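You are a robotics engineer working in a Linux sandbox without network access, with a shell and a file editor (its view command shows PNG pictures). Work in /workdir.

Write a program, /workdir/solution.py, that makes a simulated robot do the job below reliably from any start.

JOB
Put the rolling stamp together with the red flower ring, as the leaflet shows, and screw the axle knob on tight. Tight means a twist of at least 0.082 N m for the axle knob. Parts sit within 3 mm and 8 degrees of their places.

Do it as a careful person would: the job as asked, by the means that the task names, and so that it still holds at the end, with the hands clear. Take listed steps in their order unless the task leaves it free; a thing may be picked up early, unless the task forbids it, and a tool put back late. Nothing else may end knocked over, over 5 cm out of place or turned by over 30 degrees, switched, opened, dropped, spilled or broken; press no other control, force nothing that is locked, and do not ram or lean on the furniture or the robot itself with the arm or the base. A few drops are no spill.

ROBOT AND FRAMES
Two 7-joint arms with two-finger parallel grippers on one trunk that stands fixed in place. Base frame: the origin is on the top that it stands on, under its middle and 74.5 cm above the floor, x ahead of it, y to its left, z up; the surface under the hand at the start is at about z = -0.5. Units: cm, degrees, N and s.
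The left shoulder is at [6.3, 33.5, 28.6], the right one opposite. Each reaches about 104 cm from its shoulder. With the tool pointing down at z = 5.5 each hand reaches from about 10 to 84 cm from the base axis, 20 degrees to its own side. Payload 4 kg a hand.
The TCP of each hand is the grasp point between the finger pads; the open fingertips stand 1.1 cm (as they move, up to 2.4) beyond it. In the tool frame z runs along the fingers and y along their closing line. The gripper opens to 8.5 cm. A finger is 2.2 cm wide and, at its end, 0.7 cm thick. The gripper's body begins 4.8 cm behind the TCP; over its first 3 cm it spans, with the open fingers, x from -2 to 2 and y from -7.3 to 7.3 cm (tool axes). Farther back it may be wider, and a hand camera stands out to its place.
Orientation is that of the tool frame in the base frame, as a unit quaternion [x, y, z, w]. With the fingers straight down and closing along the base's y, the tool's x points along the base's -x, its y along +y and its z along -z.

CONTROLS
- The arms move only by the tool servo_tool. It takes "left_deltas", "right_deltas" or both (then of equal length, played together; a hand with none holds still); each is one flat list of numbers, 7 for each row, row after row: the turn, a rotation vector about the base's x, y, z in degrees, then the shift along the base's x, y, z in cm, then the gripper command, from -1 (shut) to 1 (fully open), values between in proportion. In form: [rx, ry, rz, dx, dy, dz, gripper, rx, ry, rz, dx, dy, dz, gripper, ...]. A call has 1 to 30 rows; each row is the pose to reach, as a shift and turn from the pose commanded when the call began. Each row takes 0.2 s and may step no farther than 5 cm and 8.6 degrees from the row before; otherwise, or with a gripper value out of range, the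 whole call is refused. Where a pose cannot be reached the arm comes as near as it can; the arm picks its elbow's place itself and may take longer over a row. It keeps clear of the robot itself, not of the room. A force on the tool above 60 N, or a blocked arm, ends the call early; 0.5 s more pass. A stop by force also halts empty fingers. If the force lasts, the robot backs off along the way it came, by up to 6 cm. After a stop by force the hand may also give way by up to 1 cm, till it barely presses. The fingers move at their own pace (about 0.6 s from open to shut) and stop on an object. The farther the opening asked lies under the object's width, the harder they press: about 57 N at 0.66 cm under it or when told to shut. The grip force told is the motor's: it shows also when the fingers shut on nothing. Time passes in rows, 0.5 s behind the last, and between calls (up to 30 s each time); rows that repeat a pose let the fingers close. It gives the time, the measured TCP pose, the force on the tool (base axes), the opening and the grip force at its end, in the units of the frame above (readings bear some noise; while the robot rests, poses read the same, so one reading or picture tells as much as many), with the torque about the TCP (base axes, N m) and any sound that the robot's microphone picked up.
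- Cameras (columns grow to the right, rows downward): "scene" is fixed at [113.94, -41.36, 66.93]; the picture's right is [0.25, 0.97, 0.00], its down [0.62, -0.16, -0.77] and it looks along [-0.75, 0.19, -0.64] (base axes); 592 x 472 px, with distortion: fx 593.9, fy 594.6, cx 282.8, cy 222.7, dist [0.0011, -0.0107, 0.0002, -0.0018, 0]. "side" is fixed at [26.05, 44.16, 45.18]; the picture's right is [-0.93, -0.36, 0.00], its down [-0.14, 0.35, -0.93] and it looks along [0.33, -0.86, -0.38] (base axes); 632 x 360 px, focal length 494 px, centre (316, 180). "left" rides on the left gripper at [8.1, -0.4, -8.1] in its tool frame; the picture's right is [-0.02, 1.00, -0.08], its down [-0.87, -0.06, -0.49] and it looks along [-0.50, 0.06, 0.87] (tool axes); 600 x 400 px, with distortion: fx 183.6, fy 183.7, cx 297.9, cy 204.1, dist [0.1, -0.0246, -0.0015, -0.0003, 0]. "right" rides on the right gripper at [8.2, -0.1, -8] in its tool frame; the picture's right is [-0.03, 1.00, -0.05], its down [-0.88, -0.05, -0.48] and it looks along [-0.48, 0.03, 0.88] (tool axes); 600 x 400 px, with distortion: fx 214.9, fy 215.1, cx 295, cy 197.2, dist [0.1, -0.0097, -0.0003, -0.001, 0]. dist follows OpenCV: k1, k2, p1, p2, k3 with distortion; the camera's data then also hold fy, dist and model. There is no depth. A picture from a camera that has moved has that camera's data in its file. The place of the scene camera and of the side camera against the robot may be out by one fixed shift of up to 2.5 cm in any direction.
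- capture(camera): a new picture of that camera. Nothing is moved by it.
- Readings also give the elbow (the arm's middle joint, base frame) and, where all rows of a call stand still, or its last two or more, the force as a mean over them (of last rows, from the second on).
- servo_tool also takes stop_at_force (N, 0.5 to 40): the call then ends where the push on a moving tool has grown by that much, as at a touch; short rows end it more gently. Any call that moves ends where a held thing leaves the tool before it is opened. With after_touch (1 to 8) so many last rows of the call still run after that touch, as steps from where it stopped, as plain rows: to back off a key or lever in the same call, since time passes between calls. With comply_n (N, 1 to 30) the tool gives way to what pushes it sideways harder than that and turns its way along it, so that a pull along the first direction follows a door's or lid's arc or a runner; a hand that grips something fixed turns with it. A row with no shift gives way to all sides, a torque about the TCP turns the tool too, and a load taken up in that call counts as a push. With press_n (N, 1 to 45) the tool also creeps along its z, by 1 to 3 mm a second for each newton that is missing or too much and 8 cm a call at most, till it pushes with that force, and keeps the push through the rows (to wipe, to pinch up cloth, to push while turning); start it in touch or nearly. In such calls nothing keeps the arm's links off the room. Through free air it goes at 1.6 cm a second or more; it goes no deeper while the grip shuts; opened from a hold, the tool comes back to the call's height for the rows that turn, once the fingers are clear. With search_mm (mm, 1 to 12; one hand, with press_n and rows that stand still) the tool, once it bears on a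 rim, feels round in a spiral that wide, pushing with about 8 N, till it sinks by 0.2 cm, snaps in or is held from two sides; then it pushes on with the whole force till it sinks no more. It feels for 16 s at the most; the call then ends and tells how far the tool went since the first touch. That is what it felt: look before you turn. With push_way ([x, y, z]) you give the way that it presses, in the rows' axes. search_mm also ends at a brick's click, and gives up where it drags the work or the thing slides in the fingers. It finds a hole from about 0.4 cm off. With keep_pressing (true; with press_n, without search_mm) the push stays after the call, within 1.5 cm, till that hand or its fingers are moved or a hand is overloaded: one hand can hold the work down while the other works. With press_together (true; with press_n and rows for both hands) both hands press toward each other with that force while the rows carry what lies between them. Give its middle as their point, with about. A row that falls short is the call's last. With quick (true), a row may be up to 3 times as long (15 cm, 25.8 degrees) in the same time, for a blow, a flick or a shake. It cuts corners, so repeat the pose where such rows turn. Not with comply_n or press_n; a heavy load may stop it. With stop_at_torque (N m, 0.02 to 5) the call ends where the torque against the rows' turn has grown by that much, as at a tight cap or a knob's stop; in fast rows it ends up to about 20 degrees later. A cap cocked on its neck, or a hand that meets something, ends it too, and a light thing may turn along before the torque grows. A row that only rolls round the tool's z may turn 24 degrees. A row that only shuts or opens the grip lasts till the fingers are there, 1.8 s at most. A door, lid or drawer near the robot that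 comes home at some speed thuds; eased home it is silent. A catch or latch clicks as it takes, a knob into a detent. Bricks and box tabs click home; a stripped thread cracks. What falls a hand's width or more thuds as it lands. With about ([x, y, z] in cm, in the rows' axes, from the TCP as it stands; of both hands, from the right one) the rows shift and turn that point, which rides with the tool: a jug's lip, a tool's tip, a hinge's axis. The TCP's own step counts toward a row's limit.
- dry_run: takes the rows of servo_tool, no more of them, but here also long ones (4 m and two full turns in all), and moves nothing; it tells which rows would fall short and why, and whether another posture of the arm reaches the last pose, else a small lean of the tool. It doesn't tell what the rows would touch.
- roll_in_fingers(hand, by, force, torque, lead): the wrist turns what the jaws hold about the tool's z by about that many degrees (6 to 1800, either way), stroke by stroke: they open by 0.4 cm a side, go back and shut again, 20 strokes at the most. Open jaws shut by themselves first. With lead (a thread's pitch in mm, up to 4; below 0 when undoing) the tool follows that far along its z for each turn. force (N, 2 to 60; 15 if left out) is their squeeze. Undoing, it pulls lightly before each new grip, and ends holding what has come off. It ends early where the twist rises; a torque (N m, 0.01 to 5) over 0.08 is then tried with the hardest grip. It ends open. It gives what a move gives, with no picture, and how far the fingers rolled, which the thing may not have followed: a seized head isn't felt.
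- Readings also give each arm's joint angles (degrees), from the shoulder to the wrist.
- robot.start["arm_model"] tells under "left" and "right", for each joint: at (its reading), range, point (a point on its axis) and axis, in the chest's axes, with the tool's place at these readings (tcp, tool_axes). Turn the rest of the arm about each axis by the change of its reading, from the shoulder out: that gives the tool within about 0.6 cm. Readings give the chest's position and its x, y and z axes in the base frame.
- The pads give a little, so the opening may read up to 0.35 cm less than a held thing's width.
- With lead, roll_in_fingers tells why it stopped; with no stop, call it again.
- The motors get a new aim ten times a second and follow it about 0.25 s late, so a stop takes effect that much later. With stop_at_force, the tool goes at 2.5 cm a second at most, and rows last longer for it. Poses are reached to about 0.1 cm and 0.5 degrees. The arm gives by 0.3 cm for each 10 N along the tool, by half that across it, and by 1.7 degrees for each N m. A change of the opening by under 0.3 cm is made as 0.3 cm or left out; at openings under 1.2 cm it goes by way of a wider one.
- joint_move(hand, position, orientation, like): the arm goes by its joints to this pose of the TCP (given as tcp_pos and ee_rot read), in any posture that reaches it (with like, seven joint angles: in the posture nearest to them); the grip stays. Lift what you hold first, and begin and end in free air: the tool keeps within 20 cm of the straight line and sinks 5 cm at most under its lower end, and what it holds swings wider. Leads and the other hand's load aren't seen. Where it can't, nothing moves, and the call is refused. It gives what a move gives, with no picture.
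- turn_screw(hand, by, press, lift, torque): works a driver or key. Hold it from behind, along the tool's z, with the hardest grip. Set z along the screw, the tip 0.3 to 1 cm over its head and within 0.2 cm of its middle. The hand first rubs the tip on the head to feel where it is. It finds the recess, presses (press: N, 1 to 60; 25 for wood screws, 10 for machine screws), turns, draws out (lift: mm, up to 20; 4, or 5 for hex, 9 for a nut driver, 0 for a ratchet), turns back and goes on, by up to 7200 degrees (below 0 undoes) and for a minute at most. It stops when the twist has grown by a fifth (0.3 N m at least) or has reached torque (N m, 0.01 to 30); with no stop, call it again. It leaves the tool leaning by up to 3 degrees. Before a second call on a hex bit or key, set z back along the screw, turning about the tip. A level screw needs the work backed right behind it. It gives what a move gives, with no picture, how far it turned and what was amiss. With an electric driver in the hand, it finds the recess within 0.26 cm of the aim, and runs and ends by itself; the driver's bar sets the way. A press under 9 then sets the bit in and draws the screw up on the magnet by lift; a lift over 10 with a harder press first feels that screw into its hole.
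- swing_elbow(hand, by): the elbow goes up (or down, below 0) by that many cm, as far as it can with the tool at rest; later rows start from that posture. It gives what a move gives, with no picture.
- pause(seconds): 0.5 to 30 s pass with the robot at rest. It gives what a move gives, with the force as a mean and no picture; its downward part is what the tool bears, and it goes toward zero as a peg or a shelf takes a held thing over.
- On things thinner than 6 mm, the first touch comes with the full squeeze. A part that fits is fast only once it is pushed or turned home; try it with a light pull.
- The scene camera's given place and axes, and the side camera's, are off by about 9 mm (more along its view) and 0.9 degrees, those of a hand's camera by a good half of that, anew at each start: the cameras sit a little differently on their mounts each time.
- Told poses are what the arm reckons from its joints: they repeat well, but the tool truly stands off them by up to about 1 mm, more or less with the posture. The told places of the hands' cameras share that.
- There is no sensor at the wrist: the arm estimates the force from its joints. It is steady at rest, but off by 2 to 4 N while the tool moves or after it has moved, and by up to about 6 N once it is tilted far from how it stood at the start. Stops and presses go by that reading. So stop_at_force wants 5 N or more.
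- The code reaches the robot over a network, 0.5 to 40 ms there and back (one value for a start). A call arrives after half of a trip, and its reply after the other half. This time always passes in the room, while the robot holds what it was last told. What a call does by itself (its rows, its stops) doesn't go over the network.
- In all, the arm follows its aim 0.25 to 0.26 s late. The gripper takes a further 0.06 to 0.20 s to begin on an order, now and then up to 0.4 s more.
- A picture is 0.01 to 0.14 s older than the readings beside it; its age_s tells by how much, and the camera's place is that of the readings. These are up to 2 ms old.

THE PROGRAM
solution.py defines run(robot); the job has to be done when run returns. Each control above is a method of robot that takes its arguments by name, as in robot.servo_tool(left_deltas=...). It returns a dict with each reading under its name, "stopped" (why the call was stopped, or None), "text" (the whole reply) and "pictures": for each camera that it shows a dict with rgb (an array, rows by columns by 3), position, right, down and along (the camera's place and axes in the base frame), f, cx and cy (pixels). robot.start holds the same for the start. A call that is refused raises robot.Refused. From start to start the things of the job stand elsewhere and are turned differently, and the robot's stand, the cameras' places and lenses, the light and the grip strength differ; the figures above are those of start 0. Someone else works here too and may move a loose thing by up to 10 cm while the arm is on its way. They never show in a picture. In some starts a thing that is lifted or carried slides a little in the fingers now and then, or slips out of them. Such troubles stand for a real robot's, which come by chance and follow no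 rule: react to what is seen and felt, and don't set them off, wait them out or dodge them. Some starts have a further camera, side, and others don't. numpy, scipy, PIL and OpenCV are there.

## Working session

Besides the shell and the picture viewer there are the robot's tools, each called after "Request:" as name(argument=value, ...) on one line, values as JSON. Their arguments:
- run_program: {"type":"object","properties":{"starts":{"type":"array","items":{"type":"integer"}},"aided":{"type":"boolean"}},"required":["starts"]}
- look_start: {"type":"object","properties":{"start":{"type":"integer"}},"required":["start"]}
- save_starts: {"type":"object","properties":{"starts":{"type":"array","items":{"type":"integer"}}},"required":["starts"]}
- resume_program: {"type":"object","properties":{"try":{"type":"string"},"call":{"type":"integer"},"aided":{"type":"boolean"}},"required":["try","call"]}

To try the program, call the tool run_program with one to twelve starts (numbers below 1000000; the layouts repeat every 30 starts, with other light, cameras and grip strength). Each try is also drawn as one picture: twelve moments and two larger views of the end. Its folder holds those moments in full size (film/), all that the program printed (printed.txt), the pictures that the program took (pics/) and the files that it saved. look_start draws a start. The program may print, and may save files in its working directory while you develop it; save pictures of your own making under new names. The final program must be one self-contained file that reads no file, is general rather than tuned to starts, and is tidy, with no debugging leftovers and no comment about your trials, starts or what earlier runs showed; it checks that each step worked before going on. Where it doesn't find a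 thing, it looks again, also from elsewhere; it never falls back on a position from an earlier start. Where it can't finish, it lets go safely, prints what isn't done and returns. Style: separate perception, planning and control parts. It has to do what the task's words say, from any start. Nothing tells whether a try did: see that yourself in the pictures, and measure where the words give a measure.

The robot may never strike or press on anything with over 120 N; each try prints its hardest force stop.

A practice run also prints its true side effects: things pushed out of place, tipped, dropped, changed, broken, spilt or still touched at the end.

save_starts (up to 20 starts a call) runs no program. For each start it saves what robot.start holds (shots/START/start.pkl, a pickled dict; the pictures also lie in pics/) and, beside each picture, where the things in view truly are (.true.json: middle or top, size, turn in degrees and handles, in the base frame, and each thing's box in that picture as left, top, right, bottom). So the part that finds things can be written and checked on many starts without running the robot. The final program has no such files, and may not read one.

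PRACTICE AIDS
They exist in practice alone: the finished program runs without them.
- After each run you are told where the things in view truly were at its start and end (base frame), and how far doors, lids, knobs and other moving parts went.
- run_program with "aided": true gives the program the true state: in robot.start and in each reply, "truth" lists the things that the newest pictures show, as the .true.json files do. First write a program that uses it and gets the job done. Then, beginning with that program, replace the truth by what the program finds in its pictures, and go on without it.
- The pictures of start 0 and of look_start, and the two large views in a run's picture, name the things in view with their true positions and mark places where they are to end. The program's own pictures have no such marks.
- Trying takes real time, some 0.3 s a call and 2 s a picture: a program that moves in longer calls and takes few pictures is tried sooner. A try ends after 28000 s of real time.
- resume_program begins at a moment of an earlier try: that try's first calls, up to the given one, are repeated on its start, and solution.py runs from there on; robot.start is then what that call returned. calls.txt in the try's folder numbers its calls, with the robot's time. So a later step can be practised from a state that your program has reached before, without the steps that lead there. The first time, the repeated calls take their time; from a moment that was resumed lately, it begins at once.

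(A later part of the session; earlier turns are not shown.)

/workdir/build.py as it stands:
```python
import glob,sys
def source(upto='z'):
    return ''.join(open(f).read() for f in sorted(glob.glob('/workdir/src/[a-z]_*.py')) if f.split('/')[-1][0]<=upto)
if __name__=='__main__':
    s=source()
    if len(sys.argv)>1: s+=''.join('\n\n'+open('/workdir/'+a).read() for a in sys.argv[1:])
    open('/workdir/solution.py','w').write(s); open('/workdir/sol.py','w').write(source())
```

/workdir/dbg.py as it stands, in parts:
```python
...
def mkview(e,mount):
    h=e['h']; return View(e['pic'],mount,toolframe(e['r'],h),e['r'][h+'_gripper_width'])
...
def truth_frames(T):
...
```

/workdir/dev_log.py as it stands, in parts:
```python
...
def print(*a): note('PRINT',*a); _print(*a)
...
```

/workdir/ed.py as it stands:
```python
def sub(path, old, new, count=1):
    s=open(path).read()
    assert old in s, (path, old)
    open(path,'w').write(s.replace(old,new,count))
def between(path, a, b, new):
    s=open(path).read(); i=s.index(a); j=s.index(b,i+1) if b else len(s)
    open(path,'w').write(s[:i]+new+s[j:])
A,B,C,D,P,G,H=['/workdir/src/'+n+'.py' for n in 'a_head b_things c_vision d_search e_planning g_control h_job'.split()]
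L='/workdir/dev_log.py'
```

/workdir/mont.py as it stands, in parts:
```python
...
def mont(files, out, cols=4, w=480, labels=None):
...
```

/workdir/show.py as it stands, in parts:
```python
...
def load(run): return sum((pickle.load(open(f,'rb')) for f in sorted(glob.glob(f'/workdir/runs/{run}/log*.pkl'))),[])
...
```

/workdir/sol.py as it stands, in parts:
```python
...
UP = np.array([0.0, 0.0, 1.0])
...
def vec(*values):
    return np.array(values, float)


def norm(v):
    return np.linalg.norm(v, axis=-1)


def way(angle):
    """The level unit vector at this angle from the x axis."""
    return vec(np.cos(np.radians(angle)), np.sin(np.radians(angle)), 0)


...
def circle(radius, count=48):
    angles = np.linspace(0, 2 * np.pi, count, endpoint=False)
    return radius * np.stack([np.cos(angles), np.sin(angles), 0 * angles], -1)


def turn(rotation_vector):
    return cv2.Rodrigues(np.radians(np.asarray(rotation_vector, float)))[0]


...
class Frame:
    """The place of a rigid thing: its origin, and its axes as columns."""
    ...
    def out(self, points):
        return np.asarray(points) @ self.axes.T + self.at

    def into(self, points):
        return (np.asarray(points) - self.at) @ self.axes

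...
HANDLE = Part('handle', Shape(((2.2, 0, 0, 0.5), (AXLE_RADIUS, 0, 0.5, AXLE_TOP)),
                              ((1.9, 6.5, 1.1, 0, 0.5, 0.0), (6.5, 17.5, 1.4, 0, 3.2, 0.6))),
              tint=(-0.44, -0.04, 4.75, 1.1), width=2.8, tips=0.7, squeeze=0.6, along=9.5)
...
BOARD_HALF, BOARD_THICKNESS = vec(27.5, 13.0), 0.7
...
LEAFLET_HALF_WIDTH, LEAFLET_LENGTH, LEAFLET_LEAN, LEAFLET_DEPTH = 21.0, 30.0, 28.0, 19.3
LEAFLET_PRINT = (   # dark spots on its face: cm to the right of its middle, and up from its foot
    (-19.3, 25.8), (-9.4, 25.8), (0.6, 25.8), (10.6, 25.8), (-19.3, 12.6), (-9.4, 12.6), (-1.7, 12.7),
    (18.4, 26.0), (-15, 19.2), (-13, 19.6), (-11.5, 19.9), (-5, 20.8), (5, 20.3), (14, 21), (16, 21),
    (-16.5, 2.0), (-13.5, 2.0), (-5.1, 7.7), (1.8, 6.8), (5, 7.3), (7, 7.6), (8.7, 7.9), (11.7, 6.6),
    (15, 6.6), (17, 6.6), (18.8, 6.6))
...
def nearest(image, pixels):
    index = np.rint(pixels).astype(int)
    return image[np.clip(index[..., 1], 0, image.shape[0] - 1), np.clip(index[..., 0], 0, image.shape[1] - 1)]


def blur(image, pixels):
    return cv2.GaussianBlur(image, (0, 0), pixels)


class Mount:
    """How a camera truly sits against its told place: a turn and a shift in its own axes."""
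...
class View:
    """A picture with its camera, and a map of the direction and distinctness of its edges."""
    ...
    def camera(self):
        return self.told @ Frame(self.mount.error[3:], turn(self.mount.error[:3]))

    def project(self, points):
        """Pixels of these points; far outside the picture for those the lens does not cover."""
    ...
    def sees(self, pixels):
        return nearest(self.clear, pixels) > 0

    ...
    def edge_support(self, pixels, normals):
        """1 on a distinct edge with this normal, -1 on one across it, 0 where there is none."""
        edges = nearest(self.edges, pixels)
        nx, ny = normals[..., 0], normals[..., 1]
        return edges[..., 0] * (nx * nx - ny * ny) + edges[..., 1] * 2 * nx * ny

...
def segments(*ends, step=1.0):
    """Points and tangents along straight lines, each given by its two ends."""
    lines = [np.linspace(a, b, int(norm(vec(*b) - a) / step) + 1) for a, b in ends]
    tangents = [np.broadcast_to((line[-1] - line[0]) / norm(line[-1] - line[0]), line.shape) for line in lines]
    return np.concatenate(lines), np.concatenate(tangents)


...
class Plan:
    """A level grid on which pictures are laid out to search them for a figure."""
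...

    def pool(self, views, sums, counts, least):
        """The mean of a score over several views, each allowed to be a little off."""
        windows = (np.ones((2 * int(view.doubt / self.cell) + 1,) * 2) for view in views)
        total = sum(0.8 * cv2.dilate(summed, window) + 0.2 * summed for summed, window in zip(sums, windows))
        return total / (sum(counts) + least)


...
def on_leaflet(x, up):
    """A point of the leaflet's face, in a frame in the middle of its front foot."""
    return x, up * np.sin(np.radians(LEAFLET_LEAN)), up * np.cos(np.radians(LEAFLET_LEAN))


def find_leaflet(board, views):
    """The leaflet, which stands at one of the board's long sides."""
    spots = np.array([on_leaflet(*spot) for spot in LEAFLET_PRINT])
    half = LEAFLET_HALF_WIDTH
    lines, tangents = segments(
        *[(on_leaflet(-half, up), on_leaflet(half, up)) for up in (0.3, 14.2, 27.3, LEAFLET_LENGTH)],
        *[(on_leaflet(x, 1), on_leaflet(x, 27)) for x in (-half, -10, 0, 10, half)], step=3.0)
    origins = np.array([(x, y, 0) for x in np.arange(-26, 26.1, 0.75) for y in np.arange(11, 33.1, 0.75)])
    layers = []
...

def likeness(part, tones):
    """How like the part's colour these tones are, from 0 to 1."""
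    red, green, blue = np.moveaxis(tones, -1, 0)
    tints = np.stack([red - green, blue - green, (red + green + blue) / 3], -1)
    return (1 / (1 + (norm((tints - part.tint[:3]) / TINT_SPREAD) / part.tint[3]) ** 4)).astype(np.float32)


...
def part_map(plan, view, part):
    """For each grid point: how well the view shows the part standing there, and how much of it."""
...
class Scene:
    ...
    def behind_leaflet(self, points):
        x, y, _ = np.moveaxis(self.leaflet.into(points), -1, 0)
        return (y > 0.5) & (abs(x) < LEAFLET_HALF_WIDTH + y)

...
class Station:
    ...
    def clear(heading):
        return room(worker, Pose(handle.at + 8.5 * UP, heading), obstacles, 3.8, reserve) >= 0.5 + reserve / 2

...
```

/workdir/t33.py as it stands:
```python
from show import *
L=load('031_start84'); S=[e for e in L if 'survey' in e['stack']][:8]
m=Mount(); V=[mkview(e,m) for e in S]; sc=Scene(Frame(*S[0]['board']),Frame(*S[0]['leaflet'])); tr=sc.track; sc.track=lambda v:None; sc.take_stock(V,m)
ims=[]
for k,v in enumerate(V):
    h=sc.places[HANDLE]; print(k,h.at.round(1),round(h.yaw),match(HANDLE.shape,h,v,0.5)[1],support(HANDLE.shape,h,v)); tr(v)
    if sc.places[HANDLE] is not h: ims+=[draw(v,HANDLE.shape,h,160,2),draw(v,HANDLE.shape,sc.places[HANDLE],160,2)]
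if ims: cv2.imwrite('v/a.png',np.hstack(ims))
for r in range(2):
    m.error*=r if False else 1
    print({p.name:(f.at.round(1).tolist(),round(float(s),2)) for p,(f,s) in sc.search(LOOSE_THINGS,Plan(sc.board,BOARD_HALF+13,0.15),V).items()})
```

```bash
cd /workdir && export OMP_NUM_THREADS=1; cat > t34.py <<'E'
from show import *
seen=set()
for d in sorted(glob.glob('runs/02[6-9]_*')+glob.glob('runs/0[3-9]*'))[::-1]:
    s=int(d.split('start')[1])
    if s in seen or not glob.glob(d+'/log00.pkl'): continue
    seen.add(s); L=pickle.load(open(d+'/log00.pkl','rb')); S=[e for e in L if 'survey' in e['stack']][:8]; after=[e for e in L if e['places'] and 'survey' not in e['stack']]
    if not S or not after: continue
    T={}
    for e in L[:12]: T.update(e['truth'])
    F=truth_frames(T); t=F['rolling stamp leaflet']; C=[(-21,0,0),(21,0,0),(-21,14,26),(21,14,26)]
    e=[norm(Frame(*x['leaflet']).out(C)-t.out(C)).max() for x in (S[0],after[0])]
    b=norm((S[0]['board'][0]-after[0]['board'][0])[:2])
    if e[0]>4 or e[1]>1.5 or b>2.5: print(d,np.round(e,1),'board %.1f'%b)
print(len(seen))
E
python t34.py; cat >> t33.py <<'E'
print(sc.leaflet.at,sc.leaflet.yaw,sc.behind_leaflet(vec(68.9,-32.95,0)),sc.board.into(vec(68.9,-32.95,0)))
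plan=Plan(sc.board,BOARD_HALF+13,0.15); s=plan.pool(V,*zip(*[part_map(plan,v,HANDLE) for v in V]),least=0.5); print(s.max(),plan.points.reshape(-1,3)[s.argmax()])
E
python t33.py | tail -2
```

```text
runs/036_start127 [4.3 0.3] board 0.5
runs/036_start115 [5.  0.4] board 0.6
runs/036_start114 [4.4 0.5] board 1.2
runs/035_start113 [5.2 0.5] board 0.3
runs/035_start111 [2.8 2. ] board 0.3
runs/035_start108 [4.8 0.7] board 1.0
runs/035_start107 [5.7 1. ] board 0.4
runs/035_start106 [4.9 0.3] board 0.1
runs/033_start100 [5.1 0.6] board 0.7
runs/031_start85 [7.8 0.7] board 0.2
runs/031_start84 [73.2  0.6] board 1.4
runs/030_start81 [3.  1.8] board 0.4
runs/030_start78 [89.2  0.5] board 0.3
runs/030_start6 [11.5  0.3] board 0.4
runs/029_start2 [4.6 0.1] board 0.4
61
[ 60.35665937 -28.28421849  -0.7       ] -48.000000000000036 True [-14.3078544  -13.37577637   0.24361968]
0.362103 [ 68.87950545 -32.89072335  -0.24362002]
```

Request:
save_starts(starts=[78,84,85,81,100,106,107,108,113,114,115,127,122,135,111,103,104,105,109,110])

```text
shots/78: start.pkl, pics/000_scene.true.json, pics/000_right.true.json, pics/000_left.true.json, pics/000_side.true.json
shots/84: start.pkl, pics/000_scene.true.json, pics/000_right.true.json, pics/000_left.true.json, pics/000_side.true.json
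shots/85: start.pkl, pics/000_scene.true.json, pics/000_right.true.json, pics/000_left.true.json, pics/000_side.true.json
shots/81: start.pkl, pics/000_scene.true.json, pics/000_right.true.json, pics/000_left.true.json, pics/000_side.true.json
shots/100: start.pkl, pics/000_scene.true.json, pics/000_right.true.json, pics/000_left.true.json, pics/000_side.true.json
shots/106: start.pkl, pics/000_scene.true.json, pics/000_right.true.json, pics/000_left.true.json, pics/000_side.true.json
shots/107: start.pkl, pics/000_scene.true.json, pics/000_right.true.json, pics/000_left.true.json, pics/000_side.true.json
shots/108: start.pkl, pics/000_scene.true.json, pics/000_right.true.json, pics/000_left.true.json, pics/000_side.true.json
shots/113: start.pkl, pics/000_scene.true.json, pics/000_right.true.json, pics/000_left.true.json, pics/000_side.true.json
shots/114: start.pkl, pics/000_scene.true.json, pics/000_right.true.json, pics/000_left.true.json, pics/000_side.true.json
shots/115: start.pkl, pics/000_scene.true.json, pics/000_right.true.json, pics/000_left.true.json, pics/000_side.true.json
shots/127: start.pkl, pics/000_scene.true.json, pics/000_right.true.json, pics/000_left.true.json, pics/000_side.true.json
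shots/122: start.pkl, pics/000_scene.true.json, pics/000_right.true.json, pics/000_left.true.json, pics/000_side.true.json
shots/135: start.pkl, pics/000_scene.true.json, pics/000_right.true.json, pics/000_left.true.json, pics/000_side.true.json
shots/111: start.pkl, pics/000_scene.true.json, pics/000_right.true.json, pics/000_left.true.json, pics/000_side.true.json
shots/103: start.pkl, pics/000_scene.true.json, pics/000_right.true.json, pics/000_left.true.json, pics/000_side.true.json
shots/104: start.pkl, pics/000_scene.true.json, pics/000_right.true.json, pics/000_left.true.json, pics/000_side.true.json
shots/105: start.pkl, pics/000_scene.true.json, pics/000_right.true.json, pics/000_left.true.json, pics/000_side.true.json
shots/109: start.pkl, pics/000_scene.true.json, pics/000_right.true.json, pics/000_left.true.json, pics/000_side.true.json
shots/110: start.pkl, pics/000_scene.true.json, pics/000_right.true.json, pics/000_left.true.json, pics/000_side.true.json
```

Request:
save_starts(starts=[79,89,90,92,94,96,97,98,99,101,102,112,116,121,123,126,128,131,136,91])

```text
shots/79: start.pkl, pics/000_scene.true.json, pics/000_right.true.json, pics/000_left.true.json, pics/000_side.true.json
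shots/89: start.pkl, pics/000_scene.true.json, pics/000_right.true.json, pics/000_left.true.json, pics/000_side.true.json
shots/90: start.pkl, pics/000_scene.true.json, pics/000_right.true.json, pics/000_left.true.json, pics/000_side.true.json
shots/92: start.pkl, pics/000_scene.true.json, pics/000_right.true.json, pics/000_left.true.json, pics/000_side.true.json
shots/94: start.pkl, pics/000_scene.true.json, pics/000_right.true.json, pics/000_left.true.json, pics/000_side.true.json
shots/96: start.pkl, pics/000_scene.true.json, pics/000_right.true.json, pics/000_left.true.json, pics/000_side.true.json
shots/97: start.pkl, pics/000_scene.true.json, pics/000_right.true.json, pics/000_left.true.json, pics/000_side.true.json
shots/98: start.pkl, pics/000_scene.true.json, pics/000_right.true.json, pics/000_left.true.json, pics/000_side.true.json
shots/99: start.pkl, pics/000_scene.true.json, pics/000_right.true.json, pics/000_left.true.json, pics/000_side.true.json
shots/101: start.pkl, pics/000_scene.true.json, pics/000_right.true.json, pics/000_left.true.json, pics/000_side.true.json
shots/102: start.pkl, pics/000_scene.true.json, pics/000_right.true.json, pics/000_left.true.json, pics/000_side.true.json
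shots/112: start.pkl, pics/000_scene.true.json, pics/000_right.true.json, pics/000_left.true.json, pics/000_side.true.json
shots/116: start.pkl, pics/000_scene.true.json, pics/000_right.true.json, pics/000_left.true.json, pics/000_side.true.json
shots/121: start.pkl, pics/000_scene.true.json, pics/000_right.true.json, pics/000_left.true.json, pics/000_side.true.json
shots/123: start.pkl, pics/000_scene.true.json, pics/000_right.true.json, pics/000_left.true.json, pics/000_side.true.json
shots/126: start.pkl, pics/000_scene.true.json, pics/000_right.true.json, pics/000_left.true.json, pics/000_side.true.json
shots/128: start.pkl, pics/000_scene.true.json, pics/000_right.true.json, pics/000_left.true.json, pics/000_side.true.json
shots/131: start.pkl, pics/000_scene.true.json, pics/000_right.true.json, pics/000_left.true.json, pics/000_side.true.json
shots/136: start.pkl, pics/000_scene.true.json, pics/000_right.true.json, pics/000_left.true.json, pics/000_side.true.json
shots/91: start.pkl, pics/000_scene.true.json, pics/000_right.true.json, pics/000_left.true.json, pics/000_side.true.json
```

```bash
cd /workdir && export OMP_NUM_THREADS=1; ls runs/031_start84/pics | head -8; ls shots | sort -n | tr '\n' ' '; echo; ls runs | grep "^02[6-9]\|^03" | sed 's/.*start//' | sort -nu | while read s; do [ -d shots/$s ] || echo -n "$s "; done
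```

```text
000_left.json
000_left.png
000_right.json
000_right.png
000_scene.json
000_scene.png
000_side.json
000_side.png
0 1 2 3 4 5 6 7 8 9 10 11 12 13 14 15 16 17 18 19 20 21 22 23 24 25 26 27 28 29 30 31 32 33 34 35 36 37 38 39 78 79 81 84 85 89 90 91 92 94 96 97 98 99 100 101 102 103 104 105 106 107 108 109 110 111 112 113 114 115 116 121 122 123 126 127 128 131 135 136 
65 70 73 74 75 77 80 82 83 86 87 88 93 
```

```bash
cd /workdir && export OMP_NUM_THREADS=1; cat runs/031_start84/pics/000_scene.json | tr -d ' \n' | cut -c1-400; cat > first.py <<'E'
from show import *
import json
def first_views(d):
    L=pickle.load(open(d+'/log00.pkl','rb')); p=json.load(open(d+'/pics/000_scene.json')); p['rgb']=cv2.imread(d+'/pics/000_scene.png')[...,::-1]
    T={}
    for e in L[:12][::-1]: T.update(e['truth'])
    return [View(p)]+[mkview(e,Mount()) for e in L if e['stack'][-1]=='find_table'],truth_frames(T),[e for e in L if 'survey' in e['stack']]
def all_runs():
    seen=set()
    for d in sorted(glob.glob('runs/02[6-9]_*')+glob.glob('runs/0[3-9]*'))[::-1]:
        s=int(d.split('start')[1])
        if s not in seen and glob.glob(d+'/log00.pkl') and glob.glob(d+'/pics/000_scene.json'): seen.add(s); yield d
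if __name__=='__main__':
    ims=[]
    for a in sys.argv[1:]:
        V,F,S=first_views('runs/'+a); l=find_leaflet(Frame(*S[0]['board']),V)
        for v in V:
            im=np.clip(v.rgb,0,255).astype(np.uint8)[...,::-1].copy()
            for f,c in ((F['rolling stamp leaflet'],(0,255,0)),(l,(0,0,255))):
                for q in v.project(f.out([on_leaflet(*s) for s in LEAFLET_PRINT])): cv2.circle(im,(int(q[0]),int(q[1])),3,c,1)
            ims.append(cv2.resize(im,(600,400)))
    mont(ims,'v/a.png',3,600,['']*len(ims))
E
python first.py 031_start84 030_start78 030_start6
```

```text
{"position":[116.96,-36.56,68.59],"right":[0.0594,0.9982,0.0],"down":[0.6925,-0.0412,-0.7203],"along":[-0.719,0.0428,-0.6937],"f":646.5,"cx":307.1,"cy":230.5,"fy":647.8,"dist":[0.0219,-0.0122,-0.0005,-0.0002,0],"model":"radial","age_s":0.032}
```

View /workdir/v/a.png

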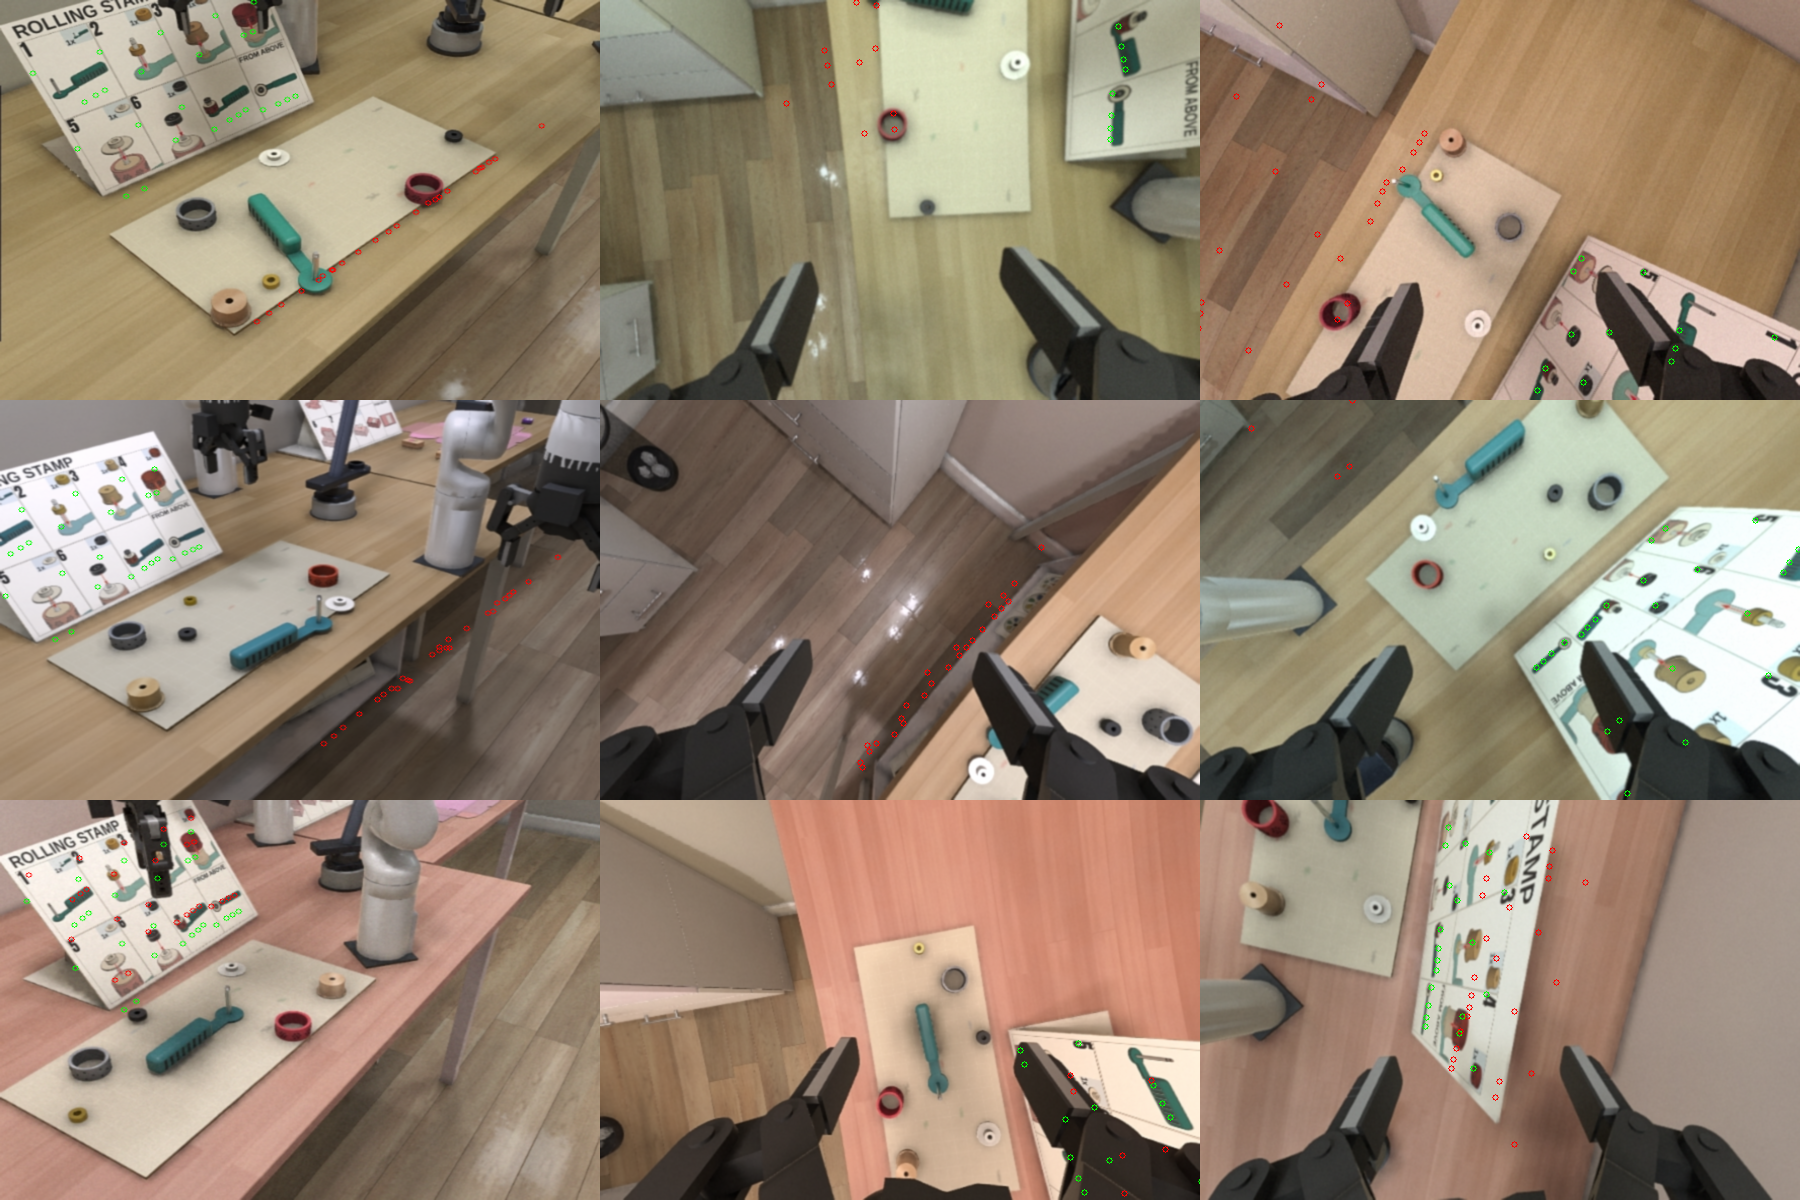

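```bash
cd /workdir && export OMP_NUM_THREADS=1; python - <<'E'
from ed import *
between(D,"def find_leaflet(","def likeness",'''def leaflet_scorer(view):
    """A function that tells how well the view shows the leaflet at each of some feet, turned by some axes."""
    spots, half = np.array([on_leaflet(*spot) for spot in LEAFLET_PRINT]), LEAFLET_HALF_WIDTH
    lines, tangents = segments(
        *[(on_leaflet(-half, up), on_leaflet(half, up)) for up in (0.3, 14.2, 27.3, LEAFLET_LENGTH)],
        *[(on_leaflet(x, 1), on_leaflet(x, 27)) for x in (-half, -10, 0, 10, half)], step=3.0)
    brightness = view.tones[..., 0] + view.tones[..., 1]
    darkness = np.clip(blur(cv2.dilate(brightness, np.ones((19, 19))), 4) - blur(brightness, 3), 0, 1.2)
    darkness -= blur(darkness, 15)
    soft = copy.copy(view)
    soft.edges = blur(view.edges, 2.0) - blur(view.edges, 10)

    def score(feet, axes):
        pixels = view.project(feet[..., None, :] + spots @ axes.T)
        found = (nearest(darkness, pixels) * view.sees(pixels)).mean(-1)
        pixels, normals = view.normals(feet[..., None, :] + lines @ axes.T, tangents @ axes.T)
        found += (soft.edge_support(pixels, normals) * view.sees(pixels)).mean(-1)
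        sight = (view.camera.at - feet) @ axes - spots.mean(0)
        facing = sight @ np.cross((1, 0, 0), on_leaflet(0, 1)) / norm(sight)
        return found * np.clip(2.5 * facing - 0.25, 0, 1)

    return score


def find_leaflet(board, views):
    """The leaflet, which stands at one of the board's long sides."""
    scorers = [leaflet_scorer(view) for view in views]
    best = -np.inf, None
    for side, swing in itertools.product((0, 180), np.arange(-28, 28.1, 2)):
        plan = Plan(board @ Frame(22 * way(side + 90) - BOARD_THICKNESS * UP), (26, 11), 0.75)
        axes = turn((board.yaw + side + swing) * UP)
        score = plan.pool(views, [scorer(plan.points, axes) for scorer in scorers])
        nearest_end = abs(board.into(plan.points)[..., 1]) - LEAFLET_HALF_WIDTH / 2 * abs(way(swing)[1])
        score[nearest_end < BOARD_HALF[1] - 2] = 0
        if score.max() > best[0]:
            best = score.max(), Frame(plan.points.reshape(-1, 3)[score.argmax()], axes)
    return best[1]


''')
sub(D,'''    def pool(self, views, sums, counts, least):
        """The mean of a score over several views, each allowed to be a little off."""''','''    def pool(self, views, sums, counts=(), least=1.0):
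        """The mean of a score over several views, each allowed to be a little off."""''')
E
python build.py dev_log.py; cat > t35.py <<'E'
from first import *
import sol,time
C=[(-21,0,0),(21,0,0),(-21,14,26),(21,14,26)]; rec=[]
_p=Plan.pool
def pool(self,*a,**k): r=_p(self,*a,**k); rec.append(r); return r
Plan.pool=pool
for d in list(all_runs())[int(sys.argv[1])::2]:
    V,F,S=first_views(d)
    if not S: continue
    rec.clear(); t=time.time(); l=find_leaflet(Frame(*S[0]['board']),V); m=[r.max() for r in rec]
    print(d[5:],'err %.1f right %.2f wrong %.2f ratio %.2f %.0fs'%(norm(l.out(C)-F['rolling stamp leaflet'].out(C)).max(),max(m[:29]),max(m[29:]),max(m[29:])/max(m[:29]),time.time()-t),flush=True)
E
(python t35.py 0 > o0.txt 2>&1 & python t35.py 1 > o1.txt 2>&1; wait); cat o0.txt o1.txt | sort -k3 -n -r | head -8; echo;  cat o0.txt o1.txt | sort -k9 -n -r | head -8
```

```text
030_start78 err 13.8 right 0.61 wrong 0.17 ratio 0.29 5s
030_start6 err 9.8 right 0.70 wrong 0.13 ratio 0.19 5s
031_start84 err 7.3 right 0.70 wrong 0.18 ratio 0.25 6s
028_start13 err 7.3 right 0.81 wrong 0.19 ratio 0.23 5s
029_start12 err 2.2 right 1.21 wrong 0.21 ratio 0.17 6s
036_start127 err 2.1 right 1.21 wrong 0.22 ratio 0.18 5s
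033_start97 err 2.0 right 1.24 wrong 0.19 ratio 0.16 5s
036_start135 err 1.8 right 1.21 wrong 0.30 ratio 0.25 7s

036_start123 err 0.7 right 0.45 wrong 0.34 ratio 0.74 5s
031_start80 err 1.6 right 0.66 wrong 0.34 ratio 0.51 6s
031_start93 err 1.5 right 0.50 wrong 0.24 ratio 0.47 5s
036_start126 err 1.2 right 0.56 wrong 0.25 ratio 0.44 6s
035_start104 err 0.7 right 0.87 wrong 0.30 ratio 0.35 5s
033_start100 err 0.8 right 0.70 wrong 0.24 ratio 0.34 5s
033_start102 err 1.4 right 0.92 wrong 0.30 ratio 0.33 5s
031_start88 err 1.1 right 0.78 wrong 0.26 ratio 0.33 5s
```

```bash
cd /workdir && wc -l src/*.py && cat src/d_search.py
```

```text
   93 src/a_head.py
  102 src/b_things.py
  311 src/c_vision.py
  284 src/d_search.py
  371 src/e_planning.py
  105 src/g_control.py
  424 src/h_job.py
 1690 total


# ======================================================================================
# Perception: finding things on the table
# ======================================================================================

class Plan:
    """A level grid on which pictures are laid out to search them for a figure."""

    def __init__(self, frame, half, cell):
        self.cell = cell
        x, y = np.meshgrid(*(np.arange(-h, h + cell / 2, cell) for h in half))
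        self.points = frame.out(np.stack([x, y, 0 * x], -1))

    def pixels(self, view, height=0.0):
        return view.project(self.points + height * UP).astype(np.float32)

    def steps(self, view):
        """The direction of a view's colour steps along x and y, weak ones shortened."""
        pixels = self.pixels(view)
        seen = view.sees(pixels).astype(np.float32)
        tones = cv2.remap(view.tones, pixels, None, cv2.INTER_LINEAR)
        tones -= 0.6 * tones.mean(2, keepdims=True)
        gy, gx = np.gradient(blur(tones, 1.2), axis=(0, 1))
        gain = cv2.erode(seen, np.ones((5, 5))) / np.sqrt((gx * gx + gy * gy).sum(2) + 0.015 ** 2)
        return gx * gain[..., None], gy * gain[..., None], seen

    def edges(self, view, height):
        """A view's edge map as it lies on the plane at this height, and where the view sees it."""
        pixels = self.pixels(view, height)
        c, s = np.moveaxis(cv2.remap(view.edges, pixels, None, cv2.INTER_LINEAR), -1, 0)
        angle = np.arctan2(s, c) / 2
        normal = np.stack([np.cos(angle), np.sin(angle)], -1)
        gy, gx = ((change * normal).sum(-1) for change in np.gradient(pixels, axis=(0, 1)))
        seen = view.sees(pixels).astype(np.float32)
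        strength = seen * np.hypot(c, s) / (gx * gx + gy * gy + 1e-9)
        return strength * (gx * gx - gy * gy), strength * 2 * gx * gy, seen

    def gather(self, layer, offsets, weights=1.0):
        """For each grid point, the weighted sum of the layer at these offsets from it."""
        cells = np.rint(offsets[:, 1::-1] / self.cell).astype(int)
        reach = abs(cells).max()
        kernel = np.zeros((2 * reach + 1,) * 2, np.float32)
        np.add.at(kernel, tuple((cells + reach).T), weights)
        return cv2.filter2D(layer, -1, kernel, borderType=cv2.BORDER_CONSTANT)

    def pool(self, views, sums, counts=(), least=1.0):
        """The mean of a score over several views, each allowed to be a little off."""
        windows = (np.ones((2 * int(view.doubt / self.cell) + 1,) * 2) for view in views)
        total = sum(0.8 * cv2.dilate(summed, window) + 0.2 * summed for summed, window in zip(sums, windows))
        return total / (sum(counts) + least)


def find_board(views):
    """The board's top (its x axis pointing back to the robot), and a score for it.

    The board is the rectangle with one and the same colour step all round it.
    """
    plan = Plan(Frame.level((50, 0, 0)), (65, 100), 0.5)
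    layers = [plan.steps(view) for view in views]
    points, tangents = rectangle(BOARD_HALF, 0.5)
    weights = 1 + abs(tangents[:, 1])
    best = -np.inf, None
    for yaw in np.arange(90, 270, 2.0):
        axes = turn(yaw * UP)
        offsets, (nx, ny, _) = points @ axes.T, (np.cross(UP, tangents) @ axes.T).T * weights
        sums = [norm(plan.gather(gx, offsets, nx) + plan.gather(gy, offsets, ny)) for gx, gy, _ in layers]
        score = plan.pool(views, sums, [plan.gather(seen, offsets, weights) for *_, seen in layers], sum(weights))
        if score.max() > best[0]:
            best = score.max(), Frame(plan.points.reshape(-1, 3)[score.argmax()], axes)
    return best[::-1]


def on_leaflet(x, up):
    """A point of the leaflet's face, in a frame in the middle of its front foot."""
    return x, up * np.sin(np.radians(LEAFLET_LEAN)), up * np.cos(np.radians(LEAFLET_LEAN))


def leaflet_scorer(view):
    """A function that tells how well the view shows the leaflet at each of some feet, turned by some axes."""
    spots, half = np.array([on_leaflet(*spot) for spot in LEAFLET_PRINT]), LEAFLET_HALF_WIDTH
    lines, tangents = segments(
        *[(on_leaflet(-half, up), on_leaflet(half, up)) for up in (0.3, 14.2, 27.3, LEAFLET_LENGTH)],
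        *[(on_leaflet(x, 1), on_leaflet(x, 27)) for x in (-half, -10, 0, 10, half)], step=3.0)
    brightness = view.tones[..., 0] + view.tones[..., 1]
    darkness = np.clip(blur(cv2.dilate(brightness, np.ones((19, 19))), 4) - blur(brightness, 3), 0, 1.2)
    darkness -= blur(darkness, 15)
    soft = copy.copy(view)
    soft.edges = blur(view.edges, 2.0) - blur(view.edges, 10)

    def score(feet, axes):
        pixels = view.project(feet[..., None, :] + spots @ axes.T)
        found = (nearest(darkness, pixels) * view.sees(pixels)).mean(-1)
        pixels, normals = view.normals(feet[..., None, :] + lines @ axes.T, tangents @ axes.T)
        found += (soft.edge_support(pixels, normals) * view.sees(pixels)).mean(-1)
        sight = (view.camera.at - feet) @ axes - spots.mean(0)
        facing = sight @ np.cross((1, 0, 0), on_leaflet(0, 1)) / norm(sight)
        return found * np.clip(2.5 * facing - 0.25, 0, 1)

    return score


def find_leaflet(board, views):
    """The leaflet, which stands at one of the board's long sides."""
    scorers = [leaflet_scorer(view) for view in views]
    best = -np.inf, None
    for side, swing in itertools.product((0, 180), np.arange(-28, 28.1, 2)):
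        plan = Plan(board @ Frame(22 * way(side + 90) - BOARD_THICKNESS * UP), (26, 11), 0.75)
        axes = turn((board.yaw + side + swing) * UP)
        score = plan.pool(views, [scorer(plan.points, axes) for scorer in scorers])
        nearest_end = abs(board.into(plan.points)[..., 1]) - LEAFLET_HALF_WIDTH / 2 * abs(way(swing)[1])
        score[nearest_end < BOARD_HALF[1] - 2] = 0
        if score.max() > best[0]:
            best = score.max(), Frame(plan.points.reshape(-1, 3)[score.argmax()], axes)
    return best[1]


def likeness(part, tones):
    """How like the part's colour these tones are, from 0 to 1."""
    red, green, blue = np.moveaxis(tones, -1, 0)
    tints = np.stack([red - green, blue - green, (red + green + blue) / 3], -1)
    return (1 / (1 + (norm((tints - part.tint[:3]) / TINT_SPREAD) / part.tint[3]) ** 4)).astype(np.float32)


def top_face(part):
    radius, bore, _, top = part.shape.tubes[0 if part is HANDLE else -1]
    return np.vstack([circle(r) for r in np.linspace(max(bore, AXLE_RADIUS), radius, 4)[1:3]]) + top * UP


def colour_match(part, place, view):
    return np.median(likeness(part, nearest(view.tones, view.project(place.out(top_face(part))))))


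def part_map(plan, view, part):
    """For each grid point: how well the view shows the part standing there, and how much of it."""
    rims = [(r, top) for *radii, _, top in part.shape.tubes for r in radii if r > 0]
    length = 48 * sum(r for r, _ in rims)
    edges = seen = 0
    for radius, top in rims:
        straight_on, diagonal, clear = plan.edges(view, top)
        (x, y, _), offsets = circle(1.0).T, circle(radius)
        edges += (plan.gather(straight_on, offsets, x * x - y * y)
                  + plan.gather(diagonal, offsets, 2 * x * y)) * radius / length
        seen += plan.gather(clear, offsets) * radius / length
    face = top_face(part)
    colour = cv2.remap(likeness(part, view.tones), plan.pixels(view, face[0, 2]), None, cv2.INTER_LINEAR)
    return np.maximum(edges, 0) * plan.gather(colour, face) / len(face), seen


def grip_colour(handle, view):
    """How much of the handle's colour a view shows along its grip at this place, from 0 to 1."""
    along = [(x, y, 0.5 if x < 6.5 else 3.0) for x in np.arange(3, 17, 0.5) for y in (-0.5, 0.5)]
    pixels = view.project(handle.out(along))
    return (likeness(HANDLE, nearest(view.tones, pixels)) * view.sees(pixels)).mean()


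def handle_yaw(foot, views):
    """The way from the axle to the grip, roughly."""
    yaws = np.arange(0, 360, 2.0)
    score = [sum(grip_colour(Frame.level(foot, yaw), view) for view in views) for yaw in yaws]
    return yaws[sum(np.roll(score, k) for k in (-2, -1, 0, 1, 2)).argmax()]


def turned_to_fit(handle, views):
    """The handle's place, turned about its axle to where the views show its grip, if they do."""
    grip = Shape(bars=HANDLE.shape.bars[1:])
    turns = [Frame.level(handle.at, handle.yaw + by) for by in np.arange(-45, 45.1, 0.5)]
    score = [sum(support(grip, place, view, 1.0) * grip_colour(place, view) for view in views) for place in turns]
    return turns[np.argmax(score)] if max(score) > 0.15 else handle


def centred(shape, place, view):
    """The place, shifted a little on its level till the shape's outline fits the view."""
    return fit(shape, place, [view], (0.2, 0.2, 0.001, 0.001, 0.001, 0.001), search=0.15)[0]


class Scene:
    """What is known of the table and of the things on it."""

    def __init__(self, board, leaflet):
        self.board, self.leaflet = board, leaflet
        self.places = {}        # of the handle and of the parts that lie about
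        self.stacked = {}       # the parts on the axle, from the bottom up, with the heights of their feet

    def shape(self, part):
        """A part's shape; the handle's includes what has been put on it."""
        return sum((p.shape.raised(z) for p, z in self.stacked.items() if part is HANDLE), part.shape)

    def inset(self, points):
        """How far inside the board's edge these points lie."""
        return (BOARD_HALF - abs(self.board.into(points)[..., :2])).min(-1)

    def ground(self, points, margin=0.0):
        return self.board.at[2] - BOARD_THICKNESS * (self.inset(points) < -margin)

    def posts(self, *left_out):
        return [post for part, place in self.places.items() if part not in left_out
                for post in posts(self.shape(part), place)]

    def marks(self, part):
        """What to search for to find a part: for the handle, its topmost part or, if that is gone, the next."""
        stack = [replace(top, shape=top.shape.raised(z)) for top, z in self.stacked.items() if part is HANDLE]
        return [part, *stack][-2:]

    def search(self, parts, plan, views):
        """The likeliest place of each part on the plan, with its score; no two things share a place."""
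        scores = {}
        for part in parts:
            scores[part] = np.max([plan.pool(views, *zip(*(part_map(plan, view, mark) for view in views)), least=0.5)
                                   for mark in self.marks(part)], 0)
            scores[part][self.behind_leaflet(plan.points)] = 0
        found, taken = {}, self.posts(*parts)
        while scores:
            for part, (x, y, radius, _) in itertools.product(scores, taken):
                scores[part][norm(plan.points[..., :2] - (x, y)) < radius + part.shape.radius - 1.0] = 0
            part = max(scores, key=lambda part: scores[part].max())
            score = scores.pop(part)
            foot = plan.points.reshape(-1, 3)[score.argmax()]
            place = Frame.level(foot, handle_yaw(foot, views) if part is HANDLE else 0.0)
            found[part], taken = (place, score.max()), posts(part.shape, place)
        return found

    def take_stock(self, views, mount):
        """Find all things, correct the camera's mount and the board's place by them, and do both once more."""
        for searches in ((1.8, 0.5), (0.8, 0.4)):
            found = self.search(LOOSE_THINGS, Plan(self.board, BOARD_HALF + 13, 0.15), views)
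            self.places = {part: place for part, (place, _) in found.items()}
            for search in searches:
                self.places = calibrate(mount, self.places, views, search)
            rise = np.median([place.at[2] for place in self.places.values()]) - self.board.at[2]
            self.board, _ = fit(BOARD, self.board.shifted(rise * UP), views, (1.5, 1.5, 0.001, 0.001, 0.001, 1.5), 1.6)
        for view in views:
            self.track(view)

    def refind(self, parts, plan, views):
        """Note the places of those parts that the views bear out somewhere on the plan; returns them."""
        guesses = self.search(parts, plan, views) if views else {}
        found = {part: place for part, (guess, _) in guesses.items() if (place := self.settle(part, guess, views))}
        self.places.update(found)
        return found

    def behind_leaflet(self, points):
        x, y, _ = np.moveaxis(self.leaflet.into(points), -1, 0)
        return (y > 0.5) & (abs(x) < LEAFLET_HALF_WIDTH + y)

    def settle(self, part, place, views):
        """A part's place as the views show it near there, or None if they don't bear it out."""
        shape, least = self.shape(part), 0.4 if part is HANDLE else 0.7
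        shown = [view for view in views if match(shape, place, view, 0.0, least)[1] is not None]
        if not shown:
            return None
        if part is HANDLE:
            place, _ = fit(shape, place, shown, (1, 1, 0.3, 0.01, 0.01, 3))
            place, borne_out = fit(shape, turned_to_fit(place, shown), shown, (1, 1, 0.3, 0.01, 0.01, 3))
            return place if borne_out > 0.42 else None
        lean = 0.01 if self.inset(place.at) > 2.0 else 10.0
        place, borne_out = fit(shape, place, shown, (1, 1, 0.3, lean, lean, 0.01))
        alike = max(colour_match(part, place, view) for view in shown)
        return place if borne_out > 0.42 and alike > 0.15 else None

    def measure(self, part, views):
        """A part's exact place from close views, the first of them from over it; None if it is not there."""
        place = self.settle(part, self.places[part], views)
        if place is None or place.tilt > 5:
            return place
        ground = self.ground(place.out((part.along, 0, 0)), margin=0.6)
        level = place.at[2] if place.at[2] > ground + 0.35 else ground
        return centred(self.shape(part), Frame.level((*place.at[:2], level), place.yaw), views[0])

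    def measure_axle(self, view):
        """The handle's exact place from a view down its axle; None if it is not there."""
        place = self.settle(HANDLE, self.places[HANDLE], [view])
        if place is None:
            return None
        top = KNOB.shape.raised(self.stacked[KNOB]) if KNOB in self.stacked else AXLE_FACE
        return centred(top, Frame.level((*place.at[:2], self.board.at[2]), place.yaw), view)

    def track(self, view):
        """Notice which things have been moved, as far as this view shows them."""
        for part, place in self.places.items():
            _, borne_out = match(self.shape(part), place, view, 0.5)
            if borne_out is not None and borne_out < 0.3 and view.scale(place.at) > 6:
                guess, score = self.search([part], Plan(Frame.level(place.at), (12, 12), 0.15), [view])[part]
                self.places[part] = score > 0.2 and self.settle(part, guess, [view]) or place
```

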